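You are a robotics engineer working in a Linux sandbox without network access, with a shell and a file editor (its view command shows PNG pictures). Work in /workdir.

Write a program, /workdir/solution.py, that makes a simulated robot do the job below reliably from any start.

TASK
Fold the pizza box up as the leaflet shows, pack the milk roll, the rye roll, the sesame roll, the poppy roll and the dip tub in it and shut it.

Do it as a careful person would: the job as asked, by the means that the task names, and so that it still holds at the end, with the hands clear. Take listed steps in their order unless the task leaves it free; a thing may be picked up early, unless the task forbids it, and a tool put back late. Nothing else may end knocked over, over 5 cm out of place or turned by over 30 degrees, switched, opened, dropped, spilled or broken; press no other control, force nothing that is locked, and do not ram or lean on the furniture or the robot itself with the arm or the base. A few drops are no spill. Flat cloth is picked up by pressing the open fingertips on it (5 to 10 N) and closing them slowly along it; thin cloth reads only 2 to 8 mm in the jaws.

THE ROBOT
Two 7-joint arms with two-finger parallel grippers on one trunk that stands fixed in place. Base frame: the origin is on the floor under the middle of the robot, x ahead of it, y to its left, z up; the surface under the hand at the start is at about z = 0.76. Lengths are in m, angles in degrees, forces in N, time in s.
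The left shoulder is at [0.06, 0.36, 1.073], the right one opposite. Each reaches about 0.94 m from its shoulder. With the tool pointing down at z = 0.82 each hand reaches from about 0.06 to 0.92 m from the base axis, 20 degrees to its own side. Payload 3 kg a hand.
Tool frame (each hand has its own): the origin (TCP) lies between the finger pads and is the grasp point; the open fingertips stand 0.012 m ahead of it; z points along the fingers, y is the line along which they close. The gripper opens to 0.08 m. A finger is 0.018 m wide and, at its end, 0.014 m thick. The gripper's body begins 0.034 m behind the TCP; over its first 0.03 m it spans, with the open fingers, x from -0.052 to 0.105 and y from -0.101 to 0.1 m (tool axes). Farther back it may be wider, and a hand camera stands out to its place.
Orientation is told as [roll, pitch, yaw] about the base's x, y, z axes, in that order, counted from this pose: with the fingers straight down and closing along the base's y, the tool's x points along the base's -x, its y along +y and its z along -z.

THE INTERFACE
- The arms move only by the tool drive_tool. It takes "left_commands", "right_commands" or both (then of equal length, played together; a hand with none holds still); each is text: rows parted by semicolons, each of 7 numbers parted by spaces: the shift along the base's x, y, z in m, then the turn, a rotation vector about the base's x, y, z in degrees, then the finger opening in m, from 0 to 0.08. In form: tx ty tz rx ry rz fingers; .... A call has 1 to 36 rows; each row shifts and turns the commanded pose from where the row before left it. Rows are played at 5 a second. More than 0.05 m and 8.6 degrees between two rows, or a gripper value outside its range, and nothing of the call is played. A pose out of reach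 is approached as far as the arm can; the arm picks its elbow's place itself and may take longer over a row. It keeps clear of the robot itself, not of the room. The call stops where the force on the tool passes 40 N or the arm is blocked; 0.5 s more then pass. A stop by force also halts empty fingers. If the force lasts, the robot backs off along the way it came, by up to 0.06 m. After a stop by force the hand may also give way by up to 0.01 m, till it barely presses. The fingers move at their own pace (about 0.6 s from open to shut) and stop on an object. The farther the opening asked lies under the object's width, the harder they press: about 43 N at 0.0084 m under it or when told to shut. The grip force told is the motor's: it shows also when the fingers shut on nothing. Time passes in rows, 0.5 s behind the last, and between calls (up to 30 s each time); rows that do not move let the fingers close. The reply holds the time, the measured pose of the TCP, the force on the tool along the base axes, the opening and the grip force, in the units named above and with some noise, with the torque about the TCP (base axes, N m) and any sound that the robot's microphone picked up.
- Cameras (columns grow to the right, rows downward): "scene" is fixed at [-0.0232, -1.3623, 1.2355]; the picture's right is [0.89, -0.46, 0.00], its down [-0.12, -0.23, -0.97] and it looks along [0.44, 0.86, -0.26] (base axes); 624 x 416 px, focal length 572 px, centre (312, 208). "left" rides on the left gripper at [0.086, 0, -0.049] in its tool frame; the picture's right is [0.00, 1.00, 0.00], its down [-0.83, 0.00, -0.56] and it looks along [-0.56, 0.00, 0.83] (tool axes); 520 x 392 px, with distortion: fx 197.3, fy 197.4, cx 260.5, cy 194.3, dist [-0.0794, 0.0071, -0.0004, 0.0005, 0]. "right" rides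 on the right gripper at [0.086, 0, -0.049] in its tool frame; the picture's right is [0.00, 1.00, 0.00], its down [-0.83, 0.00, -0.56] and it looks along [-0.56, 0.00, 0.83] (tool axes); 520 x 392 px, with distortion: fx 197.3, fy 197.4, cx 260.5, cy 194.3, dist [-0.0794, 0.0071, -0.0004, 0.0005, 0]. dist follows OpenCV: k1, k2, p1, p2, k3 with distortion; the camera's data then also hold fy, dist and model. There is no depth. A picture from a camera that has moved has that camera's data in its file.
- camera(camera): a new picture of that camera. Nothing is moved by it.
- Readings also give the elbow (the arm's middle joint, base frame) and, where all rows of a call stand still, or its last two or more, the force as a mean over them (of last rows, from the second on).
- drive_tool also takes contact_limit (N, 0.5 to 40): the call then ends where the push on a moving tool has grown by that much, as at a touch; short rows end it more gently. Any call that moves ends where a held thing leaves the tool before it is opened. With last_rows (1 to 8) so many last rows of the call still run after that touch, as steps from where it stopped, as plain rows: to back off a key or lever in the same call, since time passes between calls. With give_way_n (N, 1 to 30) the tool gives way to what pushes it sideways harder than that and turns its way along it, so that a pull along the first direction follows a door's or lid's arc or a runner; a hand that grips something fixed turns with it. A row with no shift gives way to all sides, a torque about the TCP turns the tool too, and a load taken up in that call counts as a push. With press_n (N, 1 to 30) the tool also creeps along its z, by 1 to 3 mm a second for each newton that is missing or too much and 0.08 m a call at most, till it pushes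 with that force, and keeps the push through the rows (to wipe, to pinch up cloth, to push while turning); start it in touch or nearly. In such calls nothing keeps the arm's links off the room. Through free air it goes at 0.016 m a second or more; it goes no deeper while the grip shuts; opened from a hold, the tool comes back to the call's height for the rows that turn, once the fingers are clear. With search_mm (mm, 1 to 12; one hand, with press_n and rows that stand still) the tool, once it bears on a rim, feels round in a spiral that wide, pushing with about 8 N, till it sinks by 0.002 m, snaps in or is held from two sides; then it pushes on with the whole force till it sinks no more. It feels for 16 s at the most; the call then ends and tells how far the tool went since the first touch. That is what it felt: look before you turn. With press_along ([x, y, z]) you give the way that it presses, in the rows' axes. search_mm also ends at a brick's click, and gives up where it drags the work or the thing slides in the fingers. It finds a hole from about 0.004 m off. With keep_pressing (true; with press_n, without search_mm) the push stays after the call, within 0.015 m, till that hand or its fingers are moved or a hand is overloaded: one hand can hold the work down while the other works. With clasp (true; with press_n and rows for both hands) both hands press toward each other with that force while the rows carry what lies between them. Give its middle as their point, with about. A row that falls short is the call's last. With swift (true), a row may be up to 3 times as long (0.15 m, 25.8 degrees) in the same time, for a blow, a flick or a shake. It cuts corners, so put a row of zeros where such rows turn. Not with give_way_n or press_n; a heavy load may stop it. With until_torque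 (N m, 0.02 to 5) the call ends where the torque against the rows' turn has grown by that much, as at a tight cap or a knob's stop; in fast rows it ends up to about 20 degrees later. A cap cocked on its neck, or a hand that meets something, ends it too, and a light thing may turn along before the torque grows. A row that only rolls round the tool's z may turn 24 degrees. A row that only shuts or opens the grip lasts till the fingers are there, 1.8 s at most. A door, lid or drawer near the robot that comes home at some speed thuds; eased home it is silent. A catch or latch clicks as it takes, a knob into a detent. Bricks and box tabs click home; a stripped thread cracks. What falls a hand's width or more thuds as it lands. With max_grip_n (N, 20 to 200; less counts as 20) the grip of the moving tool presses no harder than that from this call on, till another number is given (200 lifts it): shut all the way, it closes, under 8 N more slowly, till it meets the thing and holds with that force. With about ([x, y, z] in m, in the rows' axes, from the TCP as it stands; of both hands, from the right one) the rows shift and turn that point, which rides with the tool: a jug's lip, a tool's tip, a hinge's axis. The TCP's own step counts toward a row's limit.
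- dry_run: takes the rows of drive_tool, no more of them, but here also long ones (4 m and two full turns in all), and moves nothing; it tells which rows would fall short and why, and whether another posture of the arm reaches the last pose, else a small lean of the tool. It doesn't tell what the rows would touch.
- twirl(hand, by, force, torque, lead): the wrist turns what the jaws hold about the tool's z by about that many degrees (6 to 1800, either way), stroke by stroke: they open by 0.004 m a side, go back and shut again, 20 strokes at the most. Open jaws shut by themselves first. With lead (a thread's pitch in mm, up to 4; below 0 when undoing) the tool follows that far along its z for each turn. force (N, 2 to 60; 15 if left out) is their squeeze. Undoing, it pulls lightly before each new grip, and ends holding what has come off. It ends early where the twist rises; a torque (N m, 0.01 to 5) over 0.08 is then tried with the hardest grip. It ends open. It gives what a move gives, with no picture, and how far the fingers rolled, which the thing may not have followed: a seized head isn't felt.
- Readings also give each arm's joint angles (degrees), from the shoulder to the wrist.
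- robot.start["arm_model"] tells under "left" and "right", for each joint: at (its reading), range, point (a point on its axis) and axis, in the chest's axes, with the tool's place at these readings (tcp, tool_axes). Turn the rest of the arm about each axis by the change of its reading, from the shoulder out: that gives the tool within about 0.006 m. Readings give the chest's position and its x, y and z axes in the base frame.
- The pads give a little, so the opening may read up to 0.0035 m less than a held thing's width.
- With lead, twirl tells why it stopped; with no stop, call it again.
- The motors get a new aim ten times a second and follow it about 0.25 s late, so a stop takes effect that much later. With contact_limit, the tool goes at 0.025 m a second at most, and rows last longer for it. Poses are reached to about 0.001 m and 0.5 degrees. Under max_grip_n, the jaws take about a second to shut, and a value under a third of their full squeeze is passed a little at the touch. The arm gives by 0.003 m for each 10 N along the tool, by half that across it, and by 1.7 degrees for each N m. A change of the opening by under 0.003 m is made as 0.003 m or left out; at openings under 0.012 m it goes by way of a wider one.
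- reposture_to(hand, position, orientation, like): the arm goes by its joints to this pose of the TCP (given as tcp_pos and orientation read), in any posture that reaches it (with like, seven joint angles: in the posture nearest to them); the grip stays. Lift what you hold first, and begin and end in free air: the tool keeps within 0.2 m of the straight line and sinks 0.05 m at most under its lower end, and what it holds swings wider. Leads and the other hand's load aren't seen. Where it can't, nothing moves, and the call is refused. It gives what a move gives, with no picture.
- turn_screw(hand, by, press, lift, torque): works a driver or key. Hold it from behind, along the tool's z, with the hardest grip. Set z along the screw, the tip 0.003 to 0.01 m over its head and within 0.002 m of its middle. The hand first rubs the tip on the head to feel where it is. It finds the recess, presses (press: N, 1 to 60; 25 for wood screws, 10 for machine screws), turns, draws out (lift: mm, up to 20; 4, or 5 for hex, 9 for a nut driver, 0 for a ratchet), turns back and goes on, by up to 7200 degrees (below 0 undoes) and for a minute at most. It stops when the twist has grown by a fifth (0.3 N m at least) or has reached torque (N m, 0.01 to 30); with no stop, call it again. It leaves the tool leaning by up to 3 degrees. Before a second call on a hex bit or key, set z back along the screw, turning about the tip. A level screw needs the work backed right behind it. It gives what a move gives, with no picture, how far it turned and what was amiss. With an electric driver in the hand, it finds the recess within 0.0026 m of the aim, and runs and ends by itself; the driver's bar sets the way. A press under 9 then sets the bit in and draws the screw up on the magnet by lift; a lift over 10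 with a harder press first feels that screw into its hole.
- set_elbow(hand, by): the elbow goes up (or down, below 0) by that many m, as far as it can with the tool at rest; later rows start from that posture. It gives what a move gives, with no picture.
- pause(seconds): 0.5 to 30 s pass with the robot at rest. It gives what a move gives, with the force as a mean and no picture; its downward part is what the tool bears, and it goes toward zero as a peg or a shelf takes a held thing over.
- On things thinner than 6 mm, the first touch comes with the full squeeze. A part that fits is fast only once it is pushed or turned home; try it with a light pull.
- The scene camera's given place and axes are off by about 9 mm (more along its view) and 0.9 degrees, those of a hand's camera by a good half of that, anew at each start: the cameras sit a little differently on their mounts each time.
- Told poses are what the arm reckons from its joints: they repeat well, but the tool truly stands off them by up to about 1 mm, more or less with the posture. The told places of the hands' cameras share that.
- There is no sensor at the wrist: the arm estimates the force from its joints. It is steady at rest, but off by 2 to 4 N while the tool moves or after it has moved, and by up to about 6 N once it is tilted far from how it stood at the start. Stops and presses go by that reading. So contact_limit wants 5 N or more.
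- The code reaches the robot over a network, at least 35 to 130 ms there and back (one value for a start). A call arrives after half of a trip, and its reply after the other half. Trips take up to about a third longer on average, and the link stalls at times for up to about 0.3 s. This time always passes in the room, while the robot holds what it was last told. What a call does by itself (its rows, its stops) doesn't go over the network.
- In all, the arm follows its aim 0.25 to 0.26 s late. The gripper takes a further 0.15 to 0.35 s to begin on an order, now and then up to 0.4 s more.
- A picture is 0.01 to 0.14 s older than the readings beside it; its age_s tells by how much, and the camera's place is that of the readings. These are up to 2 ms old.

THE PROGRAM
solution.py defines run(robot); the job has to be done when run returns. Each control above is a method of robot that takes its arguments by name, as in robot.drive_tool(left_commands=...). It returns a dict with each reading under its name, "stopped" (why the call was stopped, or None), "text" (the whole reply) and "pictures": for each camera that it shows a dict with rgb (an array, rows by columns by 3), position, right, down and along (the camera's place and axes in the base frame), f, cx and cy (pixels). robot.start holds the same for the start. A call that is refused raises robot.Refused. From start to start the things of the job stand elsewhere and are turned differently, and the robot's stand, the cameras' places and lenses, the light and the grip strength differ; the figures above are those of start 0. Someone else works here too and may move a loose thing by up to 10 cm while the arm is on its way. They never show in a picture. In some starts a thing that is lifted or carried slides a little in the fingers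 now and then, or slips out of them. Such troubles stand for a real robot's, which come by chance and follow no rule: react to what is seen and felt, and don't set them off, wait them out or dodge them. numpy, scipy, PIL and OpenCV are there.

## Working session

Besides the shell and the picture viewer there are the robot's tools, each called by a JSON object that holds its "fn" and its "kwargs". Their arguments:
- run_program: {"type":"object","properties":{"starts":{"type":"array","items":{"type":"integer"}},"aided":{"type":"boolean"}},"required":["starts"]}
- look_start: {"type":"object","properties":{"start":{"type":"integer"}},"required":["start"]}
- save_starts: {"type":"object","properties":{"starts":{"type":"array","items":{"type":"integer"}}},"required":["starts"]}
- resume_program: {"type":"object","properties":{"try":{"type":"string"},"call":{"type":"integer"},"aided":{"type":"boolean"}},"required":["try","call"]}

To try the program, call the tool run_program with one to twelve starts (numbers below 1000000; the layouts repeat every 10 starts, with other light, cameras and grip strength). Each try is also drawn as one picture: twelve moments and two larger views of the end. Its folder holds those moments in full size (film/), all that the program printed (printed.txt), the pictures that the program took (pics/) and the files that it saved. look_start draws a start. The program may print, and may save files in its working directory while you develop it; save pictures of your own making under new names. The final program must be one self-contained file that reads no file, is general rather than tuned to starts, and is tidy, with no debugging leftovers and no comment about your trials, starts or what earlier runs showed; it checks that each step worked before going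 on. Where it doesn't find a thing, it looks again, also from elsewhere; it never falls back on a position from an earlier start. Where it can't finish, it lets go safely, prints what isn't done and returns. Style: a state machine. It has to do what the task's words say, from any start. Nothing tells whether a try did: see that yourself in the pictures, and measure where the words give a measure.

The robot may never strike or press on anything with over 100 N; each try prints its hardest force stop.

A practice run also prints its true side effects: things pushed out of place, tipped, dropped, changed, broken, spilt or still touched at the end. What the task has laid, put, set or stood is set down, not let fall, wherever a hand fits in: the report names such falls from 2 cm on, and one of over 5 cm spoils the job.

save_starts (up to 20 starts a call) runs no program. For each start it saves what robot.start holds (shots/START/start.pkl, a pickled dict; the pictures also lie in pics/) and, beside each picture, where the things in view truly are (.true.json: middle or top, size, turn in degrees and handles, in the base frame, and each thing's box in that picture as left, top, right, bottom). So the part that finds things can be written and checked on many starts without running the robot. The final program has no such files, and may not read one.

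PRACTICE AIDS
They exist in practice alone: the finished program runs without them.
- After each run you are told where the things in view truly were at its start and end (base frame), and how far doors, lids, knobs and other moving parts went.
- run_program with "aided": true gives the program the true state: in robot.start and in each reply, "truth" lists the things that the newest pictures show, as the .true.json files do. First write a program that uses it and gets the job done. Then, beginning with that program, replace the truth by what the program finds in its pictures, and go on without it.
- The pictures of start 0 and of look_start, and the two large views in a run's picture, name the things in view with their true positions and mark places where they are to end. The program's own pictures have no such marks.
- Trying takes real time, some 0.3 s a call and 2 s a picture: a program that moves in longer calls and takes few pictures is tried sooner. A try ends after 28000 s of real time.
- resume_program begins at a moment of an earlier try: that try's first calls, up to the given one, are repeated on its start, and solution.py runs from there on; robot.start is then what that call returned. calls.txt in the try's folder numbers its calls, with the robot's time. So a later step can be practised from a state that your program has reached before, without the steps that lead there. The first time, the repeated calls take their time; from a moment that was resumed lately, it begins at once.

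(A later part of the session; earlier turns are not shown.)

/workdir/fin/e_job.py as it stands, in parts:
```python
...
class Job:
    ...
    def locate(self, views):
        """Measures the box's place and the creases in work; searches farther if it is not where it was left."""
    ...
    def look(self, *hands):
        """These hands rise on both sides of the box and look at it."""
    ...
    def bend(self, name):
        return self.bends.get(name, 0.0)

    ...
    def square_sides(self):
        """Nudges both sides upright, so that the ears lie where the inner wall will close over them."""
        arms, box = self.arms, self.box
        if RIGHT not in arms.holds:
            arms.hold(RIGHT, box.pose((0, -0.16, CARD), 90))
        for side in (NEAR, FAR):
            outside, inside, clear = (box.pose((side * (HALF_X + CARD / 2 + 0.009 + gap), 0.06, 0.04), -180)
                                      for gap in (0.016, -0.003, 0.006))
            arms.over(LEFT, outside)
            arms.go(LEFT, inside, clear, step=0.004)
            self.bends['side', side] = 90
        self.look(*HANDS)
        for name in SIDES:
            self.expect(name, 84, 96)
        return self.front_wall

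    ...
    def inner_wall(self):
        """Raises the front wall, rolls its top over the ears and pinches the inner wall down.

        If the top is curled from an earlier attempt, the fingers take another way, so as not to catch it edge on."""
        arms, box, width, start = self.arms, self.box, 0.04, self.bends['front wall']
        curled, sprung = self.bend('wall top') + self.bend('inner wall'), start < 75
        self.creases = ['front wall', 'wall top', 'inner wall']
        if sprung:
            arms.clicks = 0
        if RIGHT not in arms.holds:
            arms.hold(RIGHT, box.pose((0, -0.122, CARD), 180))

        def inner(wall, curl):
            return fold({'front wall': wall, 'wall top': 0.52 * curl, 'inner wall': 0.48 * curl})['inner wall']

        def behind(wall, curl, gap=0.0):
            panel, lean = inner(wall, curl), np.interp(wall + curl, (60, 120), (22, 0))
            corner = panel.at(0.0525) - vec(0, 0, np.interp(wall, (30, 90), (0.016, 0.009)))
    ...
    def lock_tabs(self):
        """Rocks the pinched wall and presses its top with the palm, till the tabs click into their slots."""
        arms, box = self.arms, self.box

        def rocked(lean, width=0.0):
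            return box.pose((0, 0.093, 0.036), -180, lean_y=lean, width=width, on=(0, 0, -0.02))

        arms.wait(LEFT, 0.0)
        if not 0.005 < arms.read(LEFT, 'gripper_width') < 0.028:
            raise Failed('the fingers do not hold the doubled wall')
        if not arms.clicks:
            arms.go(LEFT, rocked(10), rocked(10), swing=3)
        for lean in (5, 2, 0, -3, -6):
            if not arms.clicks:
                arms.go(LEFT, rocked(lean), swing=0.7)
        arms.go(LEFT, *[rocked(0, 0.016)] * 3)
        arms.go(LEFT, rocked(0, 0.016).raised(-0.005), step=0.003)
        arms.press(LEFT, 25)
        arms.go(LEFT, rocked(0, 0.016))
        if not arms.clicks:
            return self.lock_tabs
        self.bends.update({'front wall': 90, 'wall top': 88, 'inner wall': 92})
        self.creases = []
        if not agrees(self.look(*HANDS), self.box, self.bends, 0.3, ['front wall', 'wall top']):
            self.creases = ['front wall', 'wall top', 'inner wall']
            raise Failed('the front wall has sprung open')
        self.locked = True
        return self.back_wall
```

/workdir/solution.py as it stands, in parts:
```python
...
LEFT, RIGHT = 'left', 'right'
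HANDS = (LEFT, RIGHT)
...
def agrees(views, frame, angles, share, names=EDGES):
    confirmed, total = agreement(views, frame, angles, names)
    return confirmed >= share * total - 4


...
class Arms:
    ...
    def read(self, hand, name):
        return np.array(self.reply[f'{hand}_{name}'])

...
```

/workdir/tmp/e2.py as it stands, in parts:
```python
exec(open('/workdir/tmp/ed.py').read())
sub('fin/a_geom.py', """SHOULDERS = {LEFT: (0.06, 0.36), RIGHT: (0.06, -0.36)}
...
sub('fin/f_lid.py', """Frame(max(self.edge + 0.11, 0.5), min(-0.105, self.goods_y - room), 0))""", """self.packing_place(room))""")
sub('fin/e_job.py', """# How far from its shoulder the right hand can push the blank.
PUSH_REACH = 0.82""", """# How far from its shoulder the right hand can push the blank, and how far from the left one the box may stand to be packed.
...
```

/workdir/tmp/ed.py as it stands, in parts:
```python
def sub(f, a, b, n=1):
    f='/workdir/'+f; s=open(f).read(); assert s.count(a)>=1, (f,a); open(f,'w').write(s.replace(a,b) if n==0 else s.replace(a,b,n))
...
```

```bash
cd /workdir && python - <<'EOF'
exec(open('/workdir/tmp/ed.py').read())
sub('fin/e_job.py', """        if sprung:
            arms.clicks = 0
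        if RIGHT not in arms.holds:""", """        if RIGHT not in arms.holds:""")
sub('fin/e_job.py', """        if not agrees(self.look(*HANDS), self.box, self.bends, 0.3, ['front wall', 'wall top']):
            self.creases = ['front wall', 'wall top', 'inner wall']
            raise""", """        views = self.look(*HANDS)
        if not agrees(views, self.box, self.bends, 0.3, ['front wall', 'wall top']):
            self.creases = ['front wall', 'wall top', 'inner wall']
            self.locate(views)
            if self.bend('front wall') < 75:
                arms.clicks = 0
            raise""")
EOF
python dev/dry.py 0123456789 | grep -v "gap=-3(hand/hand inner\|gap=7(hand/hand look\|ml=8(j4 flap" | tr '\n' ' '; python mk.py final && cp solution.py tmp/solution_v8.py && rm -rf tmp/fin_v8 && cp -r fin tmp/fin_v8 && md5sum solution.py && wc -l solution.py && python -m pyflakes solution.py 2>&1 | head; awk 'length > 135' solution.py | wc -l
```

```text
== layout 0 time 792.8000000000263 == layout 1 time 811.4000000000301 == layout 2 time 814.0000000000306 == layout 3 time 810.8000000000301 == layout 4 time 811.2000000000301 == layout 5 time 794.6000000000267 == layout 6 time 814.0000000000306 == layout 7 time 810.2000000000297 == layout 8 time 795.2000000000269 == layout 9 time 810.8000000000301 3f492188dd1a1cae6d7758992092584c  solution.py
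1669 solution.py
python3.13: No module named pyflakes
0
```

{"fn": "run_program", "kwargs": {"starts": [6000,6001,6002,6003,6004,6005,6006,6007,6008,6009,6014,6019]}}

```text
start 6000: the program ran to its end; ended at 878 s after 466 calls; force stops 0; side effects: none; picture: runs/150_start6000/film.png
truly, at the start (base frame, m): pizza box middle [0.604, -0.254, 0.761], turned -178.0 degrees; milk roll middle [0.475, 0.113, 0.782], turned -80.0 degrees; pizza box inside top [0.604, -0.256, 0.763], turned -178.0 degrees; rye roll middle [0.489, 0.03, 0.781], turned -55.0 degrees; sesame roll middle [0.56, 0.127, 0.781], turned -30.0 degrees; poppy roll middle [0.574, 0.044, 0.781], turned -5.0 degrees; dip tub middle [0.669, 0.04, 0.773], turned -88.0 degrees; pizza box back wall middle [0.608, -0.378, 0.761], turned to -0.0 degrees (shut 90.0, open 0.0); pizza box right back ear middle [0.49, -0.381, 0.761], turned to 0.0 degrees (shut 90.0, open 0.0); pizza box right side middle [0.486, -0.258, 0.761], turned to 0.0 degrees (shut 90.0, open 0.0); pizza box left back ear middle [0.726, -0.373, 0.761], turned to 0.0 degrees (shut 90.0, open 0.0); pizza box lid middle [0.612, -0.495, 0.761], turned to 0.0 degrees (shut 90.0, open 0.0); pizza box left side middle [0.722, -0.25, 0.761], turned to 0.0 degrees (shut 90.0, open 0.0); pizza box leaflet middle [0.829, 0.158, 0.893], turned -79.0 degrees; pizza box right lid wing middle [0.504, -0.503, 0.761], turned to 0.0 degrees (shut 90.0, open 0.0); pizza box front wall middle [0.6, -0.131, 0.761], turned to -0.0 degrees (shut 90.0, open 0.0)
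truly, at the end (base frame, m): pizza box wall top middle [0.516, -0.045, 0.815], turned to 88.1 degrees (shut 90.0, open 0.0); pizza box lid middle [0.517, -0.146, 0.813], turned to 93.1 degrees (shut 90.0, open 0.0); pizza box lid flap middle [0.516, -0.053, 0.79], turned to 86.7 degrees (shut 90.0, open 0.0); pizza box inner wall middle [0.516, -0.049, 0.789], turned to 91.1 degrees (shut 90.0, open 0.0); pizza box front wall middle [0.516, -0.042, 0.788], turned to 89.5 degrees (shut 90.0, open 0.0); pizza box right lid wing middle [0.43, -0.143, 0.792], turned to 91.7 degrees (shut 90.0, open 0.0); pizza box left lid wing middle [0.603, -0.142, 0.792], turned to 91.3 degrees (shut 90.0, open 0.0); pizza box right side middle [0.425, -0.139, 0.788], turned to 89.9 degrees (shut 90.0, open 0.0); pizza box left side middle [0.608, -0.138, 0.788], turned to 90.0 degrees (shut 90.0, open 0.0); pizza box back wall middle [0.517, -0.236, 0.788], turned to 87.7 degrees (shut 90.0, open 0.0); bread board middle [0.525, 0.078, 0.764], turned -80.0 degrees; pizza box leaflet middle [0.829, 0.158, 0.893], turned -79.0 degrees
truly, parts that move: pizza box back wall turns from 90 (shut) to 0 (open) degrees: -0 at the start, -1.8 to 90.5 on the way, 87.7 at the end; pizza box right back ear turns from 90 (shut) to 0 (open) degrees: 0 at the start, -60.2 to 162.3 on the way, 89.5 at the end; pizza box right side turns from 90 (shut) to 0 (open) degrees: 0 at the start, 0 to 155.4 on the way, 89.9 at the end; pizza box left back ear turns from 90 (shut) to 0 (open) degrees: 0 at the start, -54.5 to 162.9 on the way, 89.5 at the end; pizza box lid turns from 90 (shut) to 0 (open) degrees: 0 at the start, -1.9 to 93.1 on the way, 93.1 at the end; pizza box left side turns from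 90 (shut) to 0 (open) degrees: 0 at the start, -0.1 to 156.3 on the way, 90 at the end; pizza box right lid wing turns from 90 (shut) to 0 (open) degrees: 0 at the start, 0 to 172 on the way, 91.7 at the end; pizza box front wall turns from 90 (shut) to 0 (open) degrees: -0 at the start, -0.5 to 90.5 on the way, 89.5 at the end

start 6001: the program ran to its end; ended at 905 s after 480 calls; force stops 0; side effects: none; picture: runs/150_start6001/film.png
truly, at the start (base frame, m): pizza box middle [0.627, -0.154, 0.761], turned 165.0 degrees; milk roll middle [0.487, 0.222, 0.782], turned -90.0 degrees; pizza box inside top [0.626, -0.155, 0.763], turned 165.0 degrees; rye roll middle [0.487, 0.138, 0.781], turned -65.0 degrees; sesame roll middle [0.573, 0.222, 0.781], turned -40.0 degrees; poppy roll middle [0.573, 0.138, 0.781], turned -15.0 degrees; dip tub middle [0.671, 0.109, 0.773], turned -81.0 degrees; bread board middle [0.53, 0.18, 0.764], turned -90.0 degrees; pizza box back wall middle [0.596, -0.273, 0.761], turned to -0.0 degrees (shut 90.0, open 0.0); pizza box left back ear middle [0.71, -0.302, 0.761], turned to 0.0 degrees (shut 90.0, open 0.0); pizza box left side middle [0.741, -0.183, 0.761], turned to 0.0 degrees (shut 90.0, open 0.0); pizza box right back ear middle [0.482, -0.243, 0.761], turned to 0.0 degrees (shut 90.0, open 0.0); pizza box right side middle [0.513, -0.124, 0.761], turned to 0.0 degrees (shut 90.0, open 0.0); pizza box lid middle [0.566, -0.387, 0.761], turned to 0.0 degrees (shut 90.0, open 0.0); pizza box leaflet middle [0.83, 0.26, 0.893], turned -75.0 degrees; pizza box left lid wing middle [0.67, -0.418, 0.761], turned to 0.0 degrees (shut 90.0, open 0.0)
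truly, at the end (base frame, m): pizza box wall top middle [0.518, -0.01, 0.815], turned to 88.0 degrees (shut 90.0, open 0.0); pizza box lid middle [0.517, -0.111, 0.813], turned to 93.1 degrees (shut 90.0, open 0.0); pizza box lid flap middle [0.518, -0.019, 0.79], turned to 86.7 degrees (shut 90.0, open 0.0); pizza box inner wall middle [0.518, -0.014, 0.789], turned to 91.2 degrees (shut 90.0, open 0.0); pizza box front wall middle [0.518, -0.007, 0.788], turned to 89.5 degrees (shut 90.0, open 0.0); pizza box right lid wing middle [0.431, -0.107, 0.792], turned to 91.5 degrees (shut 90.0, open 0.0); pizza box right side middle [0.425, -0.104, 0.788], turned to 89.6 degrees (shut 90.0, open 0.0); pizza box left lid wing middle [0.603, -0.108, 0.792], turned to 91.8 degrees (shut 90.0, open 0.0); pizza box left side middle [0.609, -0.104, 0.788], turned to 89.6 degrees (shut 90.0, open 0.0); pizza box back wall middle [0.517, -0.202, 0.788], turned to 87.7 degrees (shut 90.0, open 0.0); bread board middle [0.53, 0.18, 0.764], turned -90.0 degrees
truly, parts that move: pizza box back wall turns from 90 (shut) to 0 (open) degrees: -0 at the start, -0.1 to 90.5 on the way, 87.7 at the end; pizza box left back ear turns from 90 (shut) to 0 (open) degrees: 0 at the start, -54.8 to 161.7 on the way, 89.5 at the end; pizza box left side turns from 90 (shut) to 0 (open) degrees: 0 at the start, -0.1 to 156.3 on the way, 89.6 at the end; pizza box right back ear turns from 90 (shut) to 0 (open) degrees: 0 at the start, -58.7 to 162.5 on the way, 89.5 at the end; pizza box right side turns from 90 (shut) to 0 (open) degrees: 0 at the start, 0 to 155 on the way, 89.6 at the end; pizza box lid turns from 90 (shut) to 0 (open) degrees: 0 at the start, -1.8 to 93.1 on the way,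 93.1 at the end; pizza box left lid wing turns from 90 (shut) to 0 (open) degrees: 0 at the start, 0 to 171.6 on the way, 91.8 at the end; pizza box front wall turns from 90 (shut) to 0 (open) degrees: -0 at the start, -0.3 to 90.5 on the way, 89.5 at the end

start 6002: the program ran to its end; ended at 908 s after 466 calls; force stops 0; side effects: none; picture: runs/150_start6002/film.png
truly, at the start (base frame, m): pizza box middle [0.549, -0.22, 0.761], turned -157.0 degrees; milk roll middle [0.437, 0.172, 0.782], turned -90.0 degrees; pizza box inside top [0.55, -0.222, 0.763], turned -157.0 degrees; rye roll middle [0.437, 0.088, 0.781], turned -65.0 degrees; sesame roll middle [0.523, 0.172, 0.781], turned -40.0 degrees; poppy roll middle [0.523, 0.088, 0.781], turned -15.0 degrees; dip tub middle [0.621, 0.085, 0.773], turned -82.0 degrees; pizza box front wall middle [0.5, -0.107, 0.761], turned to -0.0 degrees (shut 90.0, open 0.0); pizza box right side middle [0.44, -0.267, 0.761], turned to 0.0 degrees (shut 90.0, open 0.0); pizza box wall top middle [0.489, -0.079, 0.761], turned to -0.0 degrees (shut 90.0, open 0.0); pizza box right front ear middle [0.392, -0.154, 0.761], turned to -0.0 degrees (shut 90.0, open 0.0); pizza box inner wall middle [0.477, -0.052, 0.761], turned to -0.0 degrees (shut 90.0, open 0.0); pizza box left side middle [0.658, -0.174, 0.761], turned to 0.0 degrees (shut 90.0, open 0.0); pizza box left front ear middle [0.609, -0.061, 0.761], turned to -0.0 degrees (shut 90.0, open 0.0); pizza box back wall middle [0.598, -0.333, 0.761], turned to -0.0 degrees (shut 90.0, open 0.0); bread board middle [0.48, 0.13, 0.764], turned -90.0 degrees
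truly, at the end (base frame, m): pizza box wall top middle [0.505, -0.011, 0.815], turned to 87.9 degrees (shut 90.0, open 0.0); pizza box lid middle [0.506, -0.112, 0.814], turned to 92.8 degrees (shut 90.0, open 0.0); pizza box lid flap middle [0.505, -0.019, 0.791], turned to 87.0 degrees (shut 90.0, open 0.0); pizza box inner wall middle [0.505, -0.015, 0.789], turned to 91.3 degrees (shut 90.0, open 0.0); pizza box front wall middle [0.505, -0.008, 0.788], turned to 89.5 degrees (shut 90.0, open 0.0); pizza box right lid wing middle [0.419, -0.108, 0.793], turned to 92.1 degrees (shut 90.0, open 0.0); pizza box left lid wing middle [0.592, -0.108, 0.793], turned to 91.4 degrees (shut 90.0, open 0.0); pizza box right side middle [0.414, -0.105, 0.788], turned to 89.8 degrees (shut 90.0, open 0.0); pizza box left side middle [0.597, -0.104, 0.788], turned to 89.7 degrees (shut 90.0, open 0.0); pizza box back wall middle [0.506, -0.202, 0.788], turned to 87.6 degrees (shut 90.0, open 0.0); bread board middle [0.48, 0.13, 0.764], turned -90.0 degrees; pizza box leaflet middle [0.78, 0.21, 0.893], turned -75.0 degrees
truly, parts that move: pizza box front wall turns from 90 (shut) to 0 (open) degrees: -0 at the start, -0.2 to 90.5 on the way, 89.5 at the end; pizza box right side turns from 90 (shut) to 0 (open) degrees: 0 at the start, 0 to 155.4 on the way, 89.8 at the end; pizza box wall top turns from 90 (shut) to 0 (open) degrees: -0 at the start, -0 to 97.2 on the way, 87.9 at the end; pizza box right front ear turns from 90 (shut) to 0 (open) degrees: -0 at the start, -52.7 to 162.9 on the way, 89.6 at the end; pizza box inner wall turns from 90 (shut) to 0 (open) degrees: -0 at the start, -0 to 110.4 on the way, 91.3 at the end; pizza box left side turns from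 90 (shut) to 0 (open) degrees: 0 at the start, -0.1 to 156.6 on the way, 89.7 at the end; pizza box left front ear turns from 90 (shut) to 0 (open) degrees: -0 at the start, -64.1 to 163.1 on the way, 89.6 at the end; pizza box back wall turns from 90 (shut) to 0 (open) degrees: -0 at the start, -0 to 90.5 on the way, 87.6 at the end

start 6003: the program ran to its end; ended at 884 s after 460 calls; force stops 0; side effects: none; picture: runs/150_start6003/film.png
truly, at the start (base frame, m): pizza box middle [0.608, -0.288, 0.761], turned -171.0 degrees; milk roll middle [0.47, 0.145, 0.782], turned -77.0 degrees; pizza box inside top [0.608, -0.29, 0.763], turned -171.0 degrees; rye roll middle [0.488, 0.063, 0.781], turned -52.0 degrees; sesame roll middle [0.554, 0.164, 0.781], turned -27.0 degrees; poppy roll middle [0.572, 0.082, 0.781], turned -2.0 degrees; dip tub middle [0.671, 0.062, 0.773], turned -99.0 degrees; bread board middle [0.521, 0.114, 0.764], turned -77.0 degrees; pizza box leaflet middle [0.83, 0.16, 0.893], turned -75.0 degrees; pizza box right side middle [0.491, -0.307, 0.761], turned to 0.0 degrees (shut 90.0, open 0.0); pizza box left side middle [0.725, -0.269, 0.761], turned to 0.0 degrees (shut 90.0, open 0.0); pizza box front wall middle [0.588, -0.167, 0.761], turned to -0.0 degrees (shut 90.0, open 0.0); pizza box back wall middle [0.628, -0.41, 0.761], turned to -0.0 degrees (shut 90.0, open 0.0); pizza box wall top middle [0.583, -0.137, 0.761], turned to -0.0 degrees (shut 90.0, open 0.0); pizza box right front ear middle [0.472, -0.186, 0.761], turned to -0.0 degrees (shut 90.0, open 0.0); pizza box left front ear middle [0.705, -0.148, 0.761], turned to -0.0 degrees (shut 90.0, open 0.0)
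truly, at the end (base frame, m): pizza box wall top middle [0.52, -0.009, 0.815], turned to 88.1 degrees (shut 90.0, open 0.0); pizza box lid middle [0.517, -0.109, 0.814], turned to 92.9 degrees (shut 90.0, open 0.0); pizza box lid flap middle [0.52, -0.017, 0.79], turned to 86.8 degrees (shut 90.0, open 0.0); pizza box inner wall middle [0.52, -0.013, 0.789], turned to 91.2 degrees (shut 90.0, open 0.0); pizza box front wall middle [0.52, -0.005, 0.788], turned to 89.5 degrees (shut 90.0, open 0.0); pizza box right lid wing middle [0.431, -0.103, 0.793], turned to 92.1 degrees (shut 90.0, open 0.0); pizza box right side middle [0.426, -0.099, 0.788], turned to 90.1 degrees (shut 90.0, open 0.0); pizza box left side middle [0.609, -0.105, 0.788], turned to 90.1 degrees (shut 90.0, open 0.0); pizza box back wall middle [0.514, -0.2, 0.788], turned to 87.7 degrees (shut 90.0, open 0.0); bread board middle [0.521, 0.114, 0.764], turned -77.0 degrees; pizza box leaflet middle [0.83, 0.16, 0.893], turned -75.0 degrees
truly, parts that move: pizza box right side turns from 90 (shut) to 0 (open) degrees: 0 at the start, 0 to 155.2 on the way, 90.1 at the end; pizza box left side turns from 90 (shut) to 0 (open) degrees: 0 at the start, -0.1 to 156.6 on the way, 90.1 at the end; pizza box front wall turns from 90 (shut) to 0 (open) degrees: -0 at the start, -0.1 to 90.5 on the way, 89.5 at the end; pizza box back wall turns from 90 (shut) to 0 (open) degrees: -0 at the start, -0.1 to 90.5 on the way, 87.7 at the end; pizza box wall top turns from 90 (shut) to 0 (open) degrees: -0 at the start, -0 to 97.2 on the way, 88.1 at the end; pizza box right front ear turns from 90 (shut) to 0 (open) degrees: -0 at the start, -52.2 to 162 on the way, 89.6 at the end; pizza box left front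 ear turns from 90 (shut) to 0 (open) degrees: -0 at the start, -64 to 163.1 on the way, 89.6 at the end; pizza box right back ear turns from 90 (shut) to 0 (open) degrees: 0 at the start, -59.8 to 162.6 on the way, 89.5 at the end

start 6004: the program ran to its end; ended at 892 s after 478 calls; force stops 0; side effects: none; picture: runs/150_start6004/film.png
truly, at the start (base frame, m): pizza box middle [0.563, -0.32, 0.761], turned -164.0 degrees; milk roll middle [0.487, 0.072, 0.782], turned -90.0 degrees; pizza box inside top [0.564, -0.322, 0.763], turned -164.0 degrees; rye roll middle [0.487, -0.012, 0.781], turned -65.0 degrees; sesame roll middle [0.573, 0.072, 0.781], turned -40.0 degrees; poppy roll middle [0.573, -0.012, 0.781], turned -15.0 degrees; dip tub middle [0.666, -0.011, 0.773], turned -77.0 degrees; bread board middle [0.53, 0.03, 0.764], turned -90.0 degrees; pizza box right side middle [0.449, -0.352, 0.761], turned to 0.0 degrees (shut 90.0, open 0.0); pizza box right back ear middle [0.483, -0.47, 0.761], turned to 0.0 degrees (shut 90.0, open 0.0); pizza box back wall middle [0.596, -0.439, 0.761], turned to -0.0 degrees (shut 90.0, open 0.0); pizza box right front ear middle [0.417, -0.234, 0.761], turned to -0.0 degrees (shut 90.0, open 0.0); pizza box front wall middle [0.53, -0.201, 0.761], turned to -0.0 degrees (shut 90.0, open 0.0); pizza box right lid wing middle [0.525, -0.585, 0.761], turned to 0.0 degrees (shut 90.0, open 0.0); pizza box inner wall middle [0.514, -0.144, 0.761], turned to 0.0 degrees (shut 90.0, open 0.0); pizza box lid middle [0.628, -0.552, 0.761], turned to 0.0 degrees (shut 90.0, open 0.0)
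truly, at the end (base frame, m): pizza box wall top middle [0.518, -0.095, 0.815], turned to 88.2 degrees (shut 90.0, open 0.0); pizza box lid middle [0.518, -0.196, 0.814], turned to 92.7 degrees (shut 90.0, open 0.0); pizza box lid flap middle [0.518, -0.103, 0.791], turned to 87.1 degrees (shut 90.0, open 0.0); pizza box inner wall middle [0.518, -0.099, 0.789], turned to 91.0 degrees (shut 90.0, open 0.0); pizza box front wall middle [0.518, -0.092, 0.788], turned to 89.5 degrees (shut 90.0, open 0.0); pizza box right lid wing middle [0.431, -0.191, 0.793], turned to 91.5 degrees (shut 90.0, open 0.0); pizza box right side middle [0.426, -0.188, 0.788], turned to 89.7 degrees (shut 90.0, open 0.0); pizza box left lid wing middle [0.604, -0.193, 0.793], turned to 91.0 degrees (shut 90.0, open 0.0); pizza box left side middle [0.609, -0.189, 0.788], turned to 89.9 degrees (shut 90.0, open 0.0); pizza box back wall middle [0.517, -0.286, 0.788], turned to 87.6 degrees (shut 90.0, open 0.0); bread board middle [0.53, 0.03, 0.764], turned -90.0 degrees; pizza box leaflet middle [0.83, 0.11, 0.893], turned -75.0 degrees
truly, parts that move: pizza box right side turns from 90 (shut) to 0 (open) degrees: 0 at the start, 0 to 155.4 on the way, 89.7 at the end; pizza box right back ear turns from 90 (shut) to 0 (open) degrees: 0 at the start, -60.3 to 161.5 on the way, 89.5 at the end; pizza box back wall turns from 90 (shut) to 0 (open) degrees: -0 at the start, -1.3 to 90.5 on the way, 87.6 at the end; pizza box right front ear turns from 90 (shut) to 0 (open) degrees: -0 at the start, -52.5 to 162.2 on the way, 89.6 at the end; pizza box front wall turns from 90 (shut) to 0 (open) degrees: -0 at the start, -0.2 to 90.5 on the way, 89.5 at the end; pizza box right lid wing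 turns from 90 (shut) to 0 (open) degrees: 0 at the start, 0 to 172 on the way, 91.5 at the end; pizza box inner wall turns from 90 (shut) to 0 (open) degrees: 0 at the start, 0 to 109.4 on the way, 91 at the end; pizza box lid turns from 90 (shut) to 0 (open) degrees: 0 at the start, -2.4 to 92.7 on the way, 92.7 at the end

start 6005: the program ran to its end; ended at 874 s after 473 calls; force stops 0; side effects: none; picture: runs/150_start6005/film.png
truly, at the start (base frame, m): pizza box middle [0.717, -0.247, 0.761], turned -176.0 degrees; milk roll middle [0.582, 0.175, 0.782], turned -87.0 degrees; pizza box inside top [0.717, -0.249, 0.763], turned -176.0 degrees; rye roll middle [0.587, 0.091, 0.781], turned -62.0 degrees; sesame roll middle [0.668, 0.18, 0.781], turned -37.0 degrees; poppy roll middle [0.672, 0.096, 0.781], turned -12.0 degrees; dip tub middle [0.775, 0.09, 0.773], turned -90.0 degrees; pizza box right side middle [0.599, -0.256, 0.761], turned to 0.0 degrees (shut 90.0, open 0.0); pizza box right front ear middle [0.59, -0.134, 0.761], turned to -0.0 degrees (shut 90.0, open 0.0); bread board middle [0.627, 0.136, 0.764], turned -87.0 degrees; pizza box right back ear middle [0.608, -0.378, 0.761], turned to 0.0 degrees (shut 90.0, open 0.0); pizza box front wall middle [0.707, -0.124, 0.761], turned to -0.0 degrees (shut 90.0, open 0.0); pizza box wall top middle [0.705, -0.094, 0.761], turned to -0.0 degrees (shut 90.0, open 0.0); pizza box inner wall middle [0.703, -0.065, 0.761], turned to -0.0 degrees (shut 90.0, open 0.0); pizza box back wall middle [0.726, -0.37, 0.761], turned to -0.0 degrees (shut 90.0, open 0.0); pizza box leaflet middle [0.93, 0.21, 0.893], turned -75.0 degrees
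truly, at the end (base frame, m): pizza box wall top middle [0.617, -0.011, 0.815], turned to 88.7 degrees (shut 90.0, open 0.0); pizza box lid middle [0.616, -0.112, 0.814], turned to 92.8 degrees (shut 90.0, open 0.0); pizza box lid flap middle [0.617, -0.02, 0.791], turned to 86.9 degrees (shut 90.0, open 0.0); pizza box inner wall middle [0.617, -0.015, 0.789], turned to 90.5 degrees (shut 90.0, open 0.0); pizza box front wall middle [0.617, -0.008, 0.788], turned to 89.5 degrees (shut 90.0, open 0.0); pizza box right lid wing middle [0.53, -0.108, 0.793], turned to 91.5 degrees (shut 90.0, open 0.0); pizza box right side middle [0.525, -0.104, 0.788], turned to 89.7 degrees (shut 90.0, open 0.0); pizza box left lid wing middle [0.703, -0.11, 0.793], turned to 91.1 degrees (shut 90.0, open 0.0); pizza box left side middle [0.708, -0.106, 0.788], turned to 89.9 degrees (shut 90.0, open 0.0); pizza box back wall middle [0.615, -0.203, 0.788], turned to 87.6 degrees (shut 90.0, open 0.0); bread board middle [0.627, 0.136, 0.764], turned -87.0 degrees; pizza box leaflet middle [0.93, 0.21, 0.893], turned -75.0 degrees
truly, parts that move: pizza box right side turns from 90 (shut) to 0 (open) degrees: 0 at the start, 0 to 155.4 on the way, 89.7 at the end; pizza box right front ear turns from 90 (shut) to 0 (open) degrees: -0 at the start, -52.2 to 162.6 on the way, 89.6 at the end; pizza box right back ear turns from 90 (shut) to 0 (open) degrees: 0 at the start, -60.2 to 161.8 on the way, 89.5 at the end; pizza box front wall turns from 90 (shut) to 0 (open) degrees: -0 at the start, -0.3 to 90.5 on the way, 89.5 at the end; pizza box wall top turns from 90 (shut) to 0 (open) degrees: -0 at the start, -0 to 97.2 on the way, 88.7 at the end; pizza box inner wall turns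 from 90 (shut) to 0 (open) degrees: -0 at the start, -0 to 109.9 on the way, 90.5 at the end; pizza box back wall turns from 90 (shut) to 0 (open) degrees: -0 at the start, -1.7 to 90.5 on the way, 87.6 at the end; pizza box right lid wing turns from 90 (shut) to 0 (open) degrees: 0 at the start, 0 to 172 on the way, 91.5 at the end

start 6006: the program ran to its end; ended at 915 s after 482 calls; force stops 0; side effects: none; picture: runs/150_start6006/film.png
truly, at the start (base frame, m): pizza box middle [0.552, -0.187, 0.761], turned 150.0 degrees; milk roll middle [0.435, 0.242, 0.782], turned -88.0 degrees; pizza box inside top [0.551, -0.189, 0.763], turned 150.0 degrees; rye roll middle [0.439, 0.158, 0.781], turned -63.0 degrees; sesame roll middle [0.521, 0.246, 0.781], turned -38.0 degrees; poppy roll middle [0.525, 0.162, 0.781], turned -13.0 degrees; dip tub middle [0.625, 0.14, 0.773], turned -90.0 degrees; pizza box right side middle [0.449, -0.129, 0.761], turned to 0.0 degrees (shut 90.0, open 0.0); pizza box back wall middle [0.491, -0.295, 0.761], turned to -0.0 degrees (shut 90.0, open 0.0); pizza box right back ear middle [0.389, -0.236, 0.761], turned to 0.0 degrees (shut 90.0, open 0.0); pizza box front wall middle [0.613, -0.08, 0.761], turned to -0.0 degrees (shut 90.0, open 0.0); pizza box left side middle [0.655, -0.246, 0.761], turned to 0.0 degrees (shut 90.0, open 0.0); pizza box right front ear middle [0.51, -0.023, 0.761], turned to -0.0 degrees (shut 90.0, open 0.0); pizza box left back ear middle [0.595, -0.352, 0.761], turned to 0.0 degrees (shut 90.0, open 0.0); pizza box wall top middle [0.628, -0.054, 0.761], turned to -0.0 degrees (shut 90.0, open 0.0); bread board middle [0.48, 0.202, 0.764], turned -88.0 degrees
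truly, at the end (base frame, m): pizza box wall top middle [0.507, -0.009, 0.815], turned to 88.2 degrees (shut 90.0, open 0.0); pizza box lid middle [0.507, -0.11, 0.814], turned to 92.9 degrees (shut 90.0, open 0.0); pizza box lid flap middle [0.507, -0.017, 0.791], turned to 86.8 degrees (shut 90.0, open 0.0); pizza box inner wall middle [0.507, -0.013, 0.789], turned to 91.0 degrees (shut 90.0, open 0.0); pizza box front wall middle [0.507, -0.006, 0.788], turned to 89.5 degrees (shut 90.0, open 0.0); pizza box right lid wing middle [0.421, -0.106, 0.793], turned to 91.6 degrees (shut 90.0, open 0.0); pizza box left lid wing middle [0.594, -0.106, 0.793], turned to 91.6 degrees (shut 90.0, open 0.0); pizza box right side middle [0.415, -0.103, 0.788], turned to 89.5 degrees (shut 90.0, open 0.0); pizza box left side middle [0.599, -0.102, 0.788], turned to 90.2 degrees (shut 90.0, open 0.0); pizza box back wall middle [0.507, -0.2, 0.788], turned to 87.6 degrees (shut 90.0, open 0.0); bread board middle [0.48, 0.202, 0.764], turned -87.0 degrees; pizza box leaflet middle [0.78, 0.26, 0.893], turned -75.0 degrees
truly, parts that move: pizza box right side turns from 90 (shut) to 0 (open) degrees: 0 at the start, 0 to 155.3 on the way, 89.5 at the end; pizza box back wall turns from 90 (shut) to 0 (open) degrees: -0 at the start, -0.1 to 90.5 on the way, 87.6 at the end; pizza box right back ear turns from 90 (shut) to 0 (open) degrees: 0 at the start, -59.8 to 161.2 on the way, 89.5 at the end; pizza box front wall turns from 90 (shut) to 0 (open) degrees: -0 at the start, -0.3 to 90.5 on the way, 89.5 at the end; pizza box left side turns from 90 (shut) to 0 (open) degrees: 0 at the start, -0.1 to 156.4 on the way, 90.2 at the end; pizza box right front ear turns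 from 90 (shut) to 0 (open) degrees: -0 at the start, -52.6 to 162.1 on the way, 89.6 at the end; pizza box left back ear turns from 90 (shut) to 0 (open) degrees: 0 at the start, -55.1 to 162.2 on the way, 89.5 at the end; pizza box wall top turns from 90 (shut) to 0 (open) degrees: -0 at the start, -0 to 97.2 on the way, 88.2 at the end

start 6007: the program ran to its end; ended at 879 s after 471 calls; force stops 0; side effects: none; picture: runs/150_start6007/film.png
truly, at the start (base frame, m): pizza box middle [0.586, -0.151, 0.761], turned -171.0 degrees; milk roll middle [0.487, 0.222, 0.782], turned -90.0 degrees; pizza box inside top [0.587, -0.153, 0.763], turned -171.0 degrees; rye roll middle [0.487, 0.138, 0.781], turned -65.0 degrees; sesame roll middle [0.573, 0.222, 0.781], turned -40.0 degrees; poppy roll middle [0.573, 0.138, 0.781], turned -15.0 degrees; dip tub middle [0.667, 0.129, 0.773], turned -85.0 degrees; pizza box right side middle [0.47, -0.17, 0.761], turned to 0.0 degrees (shut 90.0, open 0.0); pizza box right back ear middle [0.49, -0.291, 0.761], turned to 0.0 degrees (shut 90.0, open 0.0); pizza box back wall middle [0.606, -0.273, 0.761], turned to -0.0 degrees (shut 90.0, open 0.0); bread board middle [0.53, 0.18, 0.764], turned -90.0 degrees; pizza box right front ear middle [0.45, -0.05, 0.761], turned to -0.0 degrees (shut 90.0, open 0.0); pizza box leaflet middle [0.819, 0.258, 0.893], turned -80.0 degrees; pizza box front wall middle [0.566, -0.029, 0.761], turned to -0.0 degrees (shut 90.0, open 0.0); pizza box wall top middle [0.561, 0.0, 0.761], turned to -0.0 degrees (shut 90.0, open 0.0); pizza box left side middle [0.703, -0.132, 0.761], turned to 0.0 degrees (shut 90.0, open 0.0)
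truly, at the end (base frame, m): pizza box wall top middle [0.518, -0.012, 0.815], turned to 88.6 degrees (shut 90.0, open 0.0); pizza box lid middle [0.518, -0.112, 0.814], turned to 92.7 degrees (shut 90.0, open 0.0); pizza box lid flap middle [0.518, -0.02, 0.791], turned to 87.0 degrees (shut 90.0, open 0.0); pizza box inner wall middle [0.518, -0.015, 0.789], turned to 90.6 degrees (shut 90.0, open 0.0); pizza box front wall middle [0.518, -0.008, 0.788], turned to 89.5 degrees (shut 90.0, open 0.0); pizza box right lid wing middle [0.432, -0.109, 0.793], turned to 92.0 degrees (shut 90.0, open 0.0); pizza box left lid wing middle [0.605, -0.109, 0.793], turned to 91.7 degrees (shut 90.0, open 0.0); pizza box right side middle [0.427, -0.105, 0.788], turned to 89.8 degrees (shut 90.0, open 0.0); pizza box left side middle [0.61, -0.105, 0.788], turned to 89.7 degrees (shut 90.0, open 0.0); pizza box back wall middle [0.518, -0.203, 0.788], turned to 87.6 degrees (shut 90.0, open 0.0); bread board middle [0.53, 0.18, 0.764], turned -90.0 degrees
truly, parts that move: pizza box right side turns from 90 (shut) to 0 (open) degrees: 0 at the start, 0 to 155.2 on the way, 89.8 at the end; pizza box right back ear turns from 90 (shut) to 0 (open) degrees: 0 at the start, -59.5 to 162.3 on the way, 89.5 at the end; pizza box back wall turns from 90 (shut) to 0 (open) degrees: -0 at the start, -1.8 to 90.5 on the way, 87.6 at the end; pizza box right front ear turns from 90 (shut) to 0 (open) degrees: -0 at the start, -53 to 162.7 on the way, 89.6 at the end; pizza box front wall turns from 90 (shut) to 0 (open) degrees: -0 at the start, -0.4 to 90.5 on the way, 89.5 at the end; pizza box wall top turns from 90 (shut) to 0 (open) degrees: -0 at the start, -0 to 97.2 on the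 way, 88.6 at the end; pizza box left side turns from 90 (shut) to 0 (open) degrees: 0 at the start, -0.1 to 156.3 on the way, 89.7 at the end; pizza box right lid wing turns from 90 (shut) to 0 (open) degrees: 0 at the start, 0 to 172 on the way, 92 at the end

start 6008: the program ran to its end; ended at 853 s after 461 calls; force stops 0; side effects: none; picture: runs/150_start6008/film.png
truly, at the start (base frame, m): pizza box middle [0.614, -0.148, 0.761], turned -175.0 degrees; milk roll middle [0.479, 0.215, 0.782], turned -83.0 degrees; pizza box inside top [0.614, -0.15, 0.763], turned -175.0 degrees; rye roll middle [0.49, 0.132, 0.781], turned -58.0 degrees; sesame roll middle [0.564, 0.226, 0.781], turned -33.0 degrees; poppy roll middle [0.575, 0.143, 0.781], turned -8.0 degrees; dip tub middle [0.668, 0.147, 0.773], turned -91.0 degrees; bread board middle [0.527, 0.179, 0.764], turned -83.0 degrees; pizza box front wall middle [0.603, -0.025, 0.761], turned to -0.0 degrees (shut 90.0, open 0.0); pizza box right side middle [0.496, -0.158, 0.761], turned to 0.0 degrees (shut 90.0, open 0.0); pizza box wall top middle [0.601, 0.004, 0.761], turned to -0.0 degrees (shut 90.0, open 0.0); pizza box right front ear middle [0.486, -0.036, 0.761], turned to -0.0 degrees (shut 90.0, open 0.0); pizza box inner wall middle [0.599, 0.034, 0.761], turned to -0.0 degrees (shut 90.0, open 0.0); pizza box left side middle [0.731, -0.139, 0.761], turned to 0.0 degrees (shut 90.0, open 0.0); pizza box left front ear middle [0.721, -0.017, 0.761], turned to -0.0 degrees (shut 90.0, open 0.0); pizza box back wall middle [0.624, -0.271, 0.761], turned to -0.0 degrees (shut 90.0, open 0.0)
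truly, at the end (base frame, m): pizza box wall top middle [0.514, -0.01, 0.815], turned to 88.3 degrees (shut 90.0, open 0.0); pizza box lid middle [0.516, -0.11, 0.814], turned to 92.9 degrees (shut 90.0, open 0.0); pizza box lid flap middle [0.515, -0.018, 0.791], turned to 86.8 degrees (shut 90.0, open 0.0); pizza box inner wall middle [0.515, -0.013, 0.789], turned to 91.0 degrees (shut 90.0, open 0.0); pizza box front wall middle [0.514, -0.006, 0.788], turned to 89.5 degrees (shut 90.0, open 0.0); pizza box right lid wing middle [0.429, -0.108, 0.793], turned to 91.4 degrees (shut 90.0, open 0.0); pizza box left lid wing middle [0.602, -0.106, 0.793], turned to 91.6 degrees (shut 90.0, open 0.0); pizza box right side middle [0.424, -0.104, 0.788], turned to 89.8 degrees (shut 90.0, open 0.0); pizza box left side middle [0.607, -0.102, 0.788], turned to 90.0 degrees (shut 90.0, open 0.0); pizza box back wall middle [0.517, -0.201, 0.788], turned to 87.6 degrees (shut 90.0, open 0.0); bread board middle [0.527, 0.179, 0.764], turned -83.0 degrees
truly, parts that move: pizza box front wall turns from 90 (shut) to 0 (open) degrees: -0 at the start, -0.3 to 90.5 on the way, 89.5 at the end; pizza box right side turns from 90 (shut) to 0 (open) degrees: 0 at the start, 0 to 155.5 on the way, 89.8 at the end; pizza box wall top turns from 90 (shut) to 0 (open) degrees: -0 at the start, -0 to 97.3 on the way, 88.3 at the end; pizza box right front ear turns from 90 (shut) to 0 (open) degrees: -0 at the start, -52.9 to 162.2 on the way, 89.6 at the end; pizza box inner wall turns from 90 (shut) to 0 (open) degrees: -0 at the start, -0 to 110.1 on the way, 91 at the end; pizza box left side turns from 90 (shut) to 0 (open) degrees: 0 at the start, -0.1 to 156.4 on the way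, 90 at the end; pizza box left front ear turns from 90 (shut) to 0 (open) degrees: -0 at the start, -63.4 to 162.9 on the way, 89.6 at the end; pizza box back wall turns from 90 (shut) to 0 (open) degrees: -0 at the start, -0.1 to 90.5 on the way, 87.6 at the end

start 6009: the program ran to its end; ended at 911 s after 505 calls; force stops 0; side effects: none; picture: runs/150_start6009/film.png
truly, at the start (base frame, m): pizza box middle [0.676, -0.15, 0.761], turned -165.0 degrees; milk roll middle [0.584, 0.204, 0.782], turned -92.0 degrees; pizza box inside top [0.676, -0.152, 0.763], turned -165.0 degrees; rye roll middle [0.581, 0.12, 0.781], turned -67.0 degrees; sesame roll middle [0.67, 0.201, 0.781], turned -42.0 degrees; poppy roll middle [0.667, 0.117, 0.781], turned -17.0 degrees; dip tub middle [0.766, 0.131, 0.773], turned -91.0 degrees; pizza box right side middle [0.562, -0.182, 0.761], turned to 0.0 degrees (shut 90.0, open 0.0); pizza box right front ear middle [0.529, -0.064, 0.761], turned to -0.0 degrees (shut 90.0, open 0.0); pizza box right back ear middle [0.594, -0.3, 0.761], turned to 0.0 degrees (shut 90.0, open 0.0); pizza box front wall middle [0.643, -0.032, 0.761], turned to -0.0 degrees (shut 90.0, open 0.0); pizza box back wall middle [0.708, -0.269, 0.761], turned to -0.0 degrees (shut 90.0, open 0.0); pizza box wall top middle [0.635, -0.003, 0.761], turned to -0.0 degrees (shut 90.0, open 0.0); pizza box inner wall middle [0.627, 0.026, 0.761], turned to -0.0 degrees (shut 90.0, open 0.0); bread board middle [0.626, 0.161, 0.764], turned -92.0 degrees; pizza box right lid wing middle [0.637, -0.415, 0.761], turned to 0.0 degrees (shut 90.0, open 0.0)
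truly, at the end (base frame, m): pizza box wall top middle [0.617, -0.009, 0.815], turned to 88.5 degrees (shut 90.0, open 0.0); pizza box lid middle [0.617, -0.109, 0.814], turned to 92.7 degrees (shut 90.0, open 0.0); pizza box lid flap middle [0.617, -0.017, 0.791], turned to 87.0 degrees (shut 90.0, open 0.0); pizza box inner wall middle [0.617, -0.013, 0.789], turned to 90.7 degrees (shut 90.0, open 0.0); pizza box front wall middle [0.617, -0.005, 0.788], turned to 89.5 degrees (shut 90.0, open 0.0); pizza box right side middle [0.525, -0.102, 0.788], turned to 89.7 degrees (shut 90.0, open 0.0); pizza box left side middle [0.708, -0.102, 0.788], turned to 90.2 degrees (shut 90.0, open 0.0); pizza box back wall middle [0.617, -0.2, 0.788], turned to 87.6 degrees (shut 90.0, open 0.0); bread board middle [0.626, 0.161, 0.764], turned -92.0 degrees
truly, parts that move: pizza box right side turns from 90 (shut) to 0 (open) degrees: 0 at the start, 0 to 155.3 on the way, 89.7 at the end; pizza box right front ear turns from 90 (shut) to 0 (open) degrees: -0 at the start, -52.4 to 160.7 on the way, 89.6 at the end; pizza box right back ear turns from 90 (shut) to 0 (open) degrees: 0 at the start, -59.7 to 161.9 on the way, 89.5 at the end; pizza box front wall turns from 90 (shut) to 0 (open) degrees: -0 at the start, -0.4 to 90.5 on the way, 89.5 at the end; pizza box back wall turns from 90 (shut) to 0 (open) degrees: -0 at the start, -1.3 to 90.5 on the way, 87.6 at the end; pizza box wall top turns from 90 (shut) to 0 (open) degrees: -0 at the start, -0 to 96.9 on the way, 88.5 at the end; pizza box inner wall turns from 90 (shut) to 0 (open) degrees: -0 at the start, -0 to 108.5 on the way, 90.7 at the end; pizza box right lid wing turns from 90 (shut) to 0 (open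) degrees: 0 at the start, 0 to 172 on the way, 91.2 at the end

start 6014: the program ran to its end; ended at 875 s after 470 calls; force stops 0; side effects: none; picture: runs/150_start6014/film.png
truly, at the start (base frame, m): pizza box middle [0.563, -0.32, 0.761], turned -164.0 degrees; milk roll middle [0.487, 0.072, 0.782], turned -90.0 degrees; pizza box inside top [0.564, -0.322, 0.763], turned -164.0 degrees; rye roll middle [0.487, -0.012, 0.781], turned -65.0 degrees; sesame roll middle [0.573, 0.072, 0.781], turned -40.0 degrees; poppy roll middle [0.573, -0.012, 0.781], turned -15.0 degrees; dip tub middle [0.666, -0.011, 0.773], turned -77.0 degrees; pizza box leaflet middle [0.83, 0.11, 0.893], turned -75.0 degrees; pizza box left side middle [0.677, -0.288, 0.761], turned to 0.0 degrees (shut 90.0, open 0.0); pizza box back wall middle [0.596, -0.439, 0.761], turned to -0.0 degrees (shut 90.0, open 0.0); pizza box left back ear middle [0.71, -0.406, 0.761], turned to 0.0 degrees (shut 90.0, open 0.0); pizza box front wall middle [0.53, -0.201, 0.761], turned to -0.0 degrees (shut 90.0, open 0.0); pizza box right side middle [0.449, -0.352, 0.761], turned to 0.0 degrees (shut 90.0, open 0.0); pizza box left front ear middle [0.644, -0.17, 0.761], turned to -0.0 degrees (shut 90.0, open 0.0); bread board middle [0.53, 0.03, 0.764], turned -90.0 degrees; pizza box wall top middle [0.522, -0.172, 0.761], turned to -0.0 degrees (shut 90.0, open 0.0)
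truly, at the end (base frame, m): pizza box wall top middle [0.517, -0.087, 0.815], turned to 86.3 degrees (shut 90.0, open 0.0); pizza box lid middle [0.518, -0.187, 0.814], turned to 92.7 degrees (shut 90.0, open 0.0); pizza box lid flap middle [0.517, -0.095, 0.791], turned to 87.1 degrees (shut 90.0, open 0.0); pizza box inner wall middle [0.517, -0.091, 0.789], turned to 92.9 degrees (shut 90.0, open 0.0); pizza box front wall middle [0.517, -0.083, 0.788], turned to 89.5 degrees (shut 90.0, open 0.0); pizza box right lid wing middle [0.431, -0.185, 0.793], turned to 91.7 degrees (shut 90.0, open 0.0); pizza box left lid wing middle [0.605, -0.183, 0.793], turned to 90.9 degrees (shut 90.0, open 0.0); pizza box right side middle [0.426, -0.181, 0.788], turned to 90.0 degrees (shut 90.0, open 0.0); pizza box left side middle [0.609, -0.179, 0.788], turned to 90.1 degrees (shut 90.0, open 0.0); pizza box back wall middle [0.519, -0.278, 0.788], turned to 87.6 degrees (shut 90.0, open 0.0); bread board middle [0.53, 0.03, 0.764], turned -90.0 degrees; pizza box leaflet middle [0.83, 0.11, 0.893], turned -75.0 degrees
truly, parts that move: pizza box left side turns from 90 (shut) to 0 (open) degrees: 0 at the start, -0.1 to 156.4 on the way, 90.1 at the end; pizza box back wall turns from 90 (shut) to 0 (open) degrees: -0 at the start, -0 to 90.5 on the way, 87.6 at the end; pizza box left back ear turns from 90 (shut) to 0 (open) degrees: 0 at the start, -55.2 to 163.3 on the way, 89.5 at the end; pizza box front wall turns from 90 (shut) to 0 (open) degrees: -0 at the start, -0.5 to 90.5 on the way, 89.5 at the end; pizza box right side turns from 90 (shut) to 0 (open) degrees: 0 at the start, 0 to 155.4 on the way, 90 at the end; pizza box left front ear turns from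 90 (shut) to 0 (open) degrees: -0 at the start, -63.3 to 162.8 on the way, 89.6 at the end; pizza box wall top turns from 90 (shut) to 0 (open) degrees: -0 at the start, -0 to 97.3 on the way, 86.3 at the end; pizza box right back ear turns from 90 (shut) to 0 (open) degrees: 0 at the start, -60.4 to 162.1 on the way, 89.5 at the end

start 6019: the program ran to its end; ended at 930 s after 477 calls; force stops 0; side effects: none; picture: runs/150_start6019/film.png
truly, at the start (base frame, m): pizza box middle [0.676, -0.15, 0.761], turned -165.0 degrees; milk roll middle [0.584, 0.204, 0.782], turned -92.0 degrees; pizza box inside top [0.676, -0.152, 0.763], turned -165.0 degrees; rye roll middle [0.581, 0.12, 0.781], turned -67.0 degrees; sesame roll middle [0.67, 0.201, 0.781], turned -42.0 degrees; poppy roll middle [0.667, 0.117, 0.781], turned -17.0 degrees; dip tub middle [0.766, 0.132, 0.773], turned -91.0 degrees; bread board middle [0.626, 0.161, 0.764], turned -92.0 degrees; pizza box right side middle [0.562, -0.182, 0.761], turned to 0.0 degrees (shut 90.0, open 0.0); pizza box right front ear middle [0.529, -0.063, 0.761], turned to -0.0 degrees (shut 90.0, open 0.0); pizza box front wall middle [0.643, -0.031, 0.761], turned to -0.0 degrees (shut 90.0, open 0.0); pizza box right back ear middle [0.595, -0.3, 0.761], turned to 0.0 degrees (shut 90.0, open 0.0); pizza box wall top middle [0.635, -0.002, 0.761], turned to -0.0 degrees (shut 90.0, open 0.0); pizza box back wall middle [0.709, -0.269, 0.761], turned to -0.0 degrees (shut 90.0, open 0.0); pizza box inner wall middle [0.627, 0.026, 0.761], turned to -0.0 degrees (shut 90.0, open 0.0); pizza box left side middle [0.79, -0.119, 0.761], turned to 0.0 degrees (shut 90.0, open 0.0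)
truly, at the end (base frame, m): pizza box wall top middle [0.618, -0.011, 0.815], turned to 88.5 degrees (shut 90.0, open 0.0); pizza box lid middle [0.618, -0.111, 0.814], turned to 92.7 degrees (shut 90.0, open 0.0); pizza box lid flap middle [0.618, -0.019, 0.791], turned to 87.0 degrees (shut 90.0, open 0.0); pizza box inner wall middle [0.618, -0.015, 0.789], turned to 90.7 degrees (shut 90.0, open 0.0); pizza box front wall middle [0.618, -0.007, 0.788], turned to 89.5 degrees (shut 90.0, open 0.0); pizza box right lid wing middle [0.532, -0.108, 0.793], turned to 91.7 degrees (shut 90.0, open 0.0); pizza box right side middle [0.527, -0.105, 0.788], turned to 89.7 degrees (shut 90.0, open 0.0); pizza box left side middle [0.71, -0.104, 0.788], turned to 89.8 degrees (shut 90.0, open 0.0); pizza box back wall middle [0.619, -0.202, 0.788], turned to 87.6 degrees (shut 90.0, open 0.0); bread board middle [0.626, 0.161, 0.764], turned -92.0 degrees
truly, parts that move: pizza box right side turns from 90 (shut) to 0 (open) degrees: 0 at the start, 0 to 155.3 on the way, 89.7 at the end; pizza box right front ear turns from 90 (shut) to 0 (open) degrees: -0 at the start, -52.3 to 161.9 on the way, 89.6 at the end; pizza box front wall turns from 90 (shut) to 0 (open) degrees: -0 at the start, -0.4 to 90.5 on the way, 89.5 at the end; pizza box right back ear turns from 90 (shut) to 0 (open) degrees: 0 at the start, -60 to 161.8 on the way, 89.5 at the end; pizza box wall top turns from 90 (shut) to 0 (open) degrees: -0 at the start, -0 to 97.1 on the way, 88.5 at the end; pizza box back wall turns from 90 (shut) to 0 (open) degrees: -0 at the start, -2 to 90.5 on the way, 87.6 at the end; pizza box inner wall turns from 90 (shut) to 0 (open) degrees: -0 at the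 start, -0 to 110.2 on the way, 90.7 at the end; pizza box left side turns from 90 (shut) to 0 (open) degrees: 0 at the start, -0.1 to 156.4 on the way, 89.8 at the end
```

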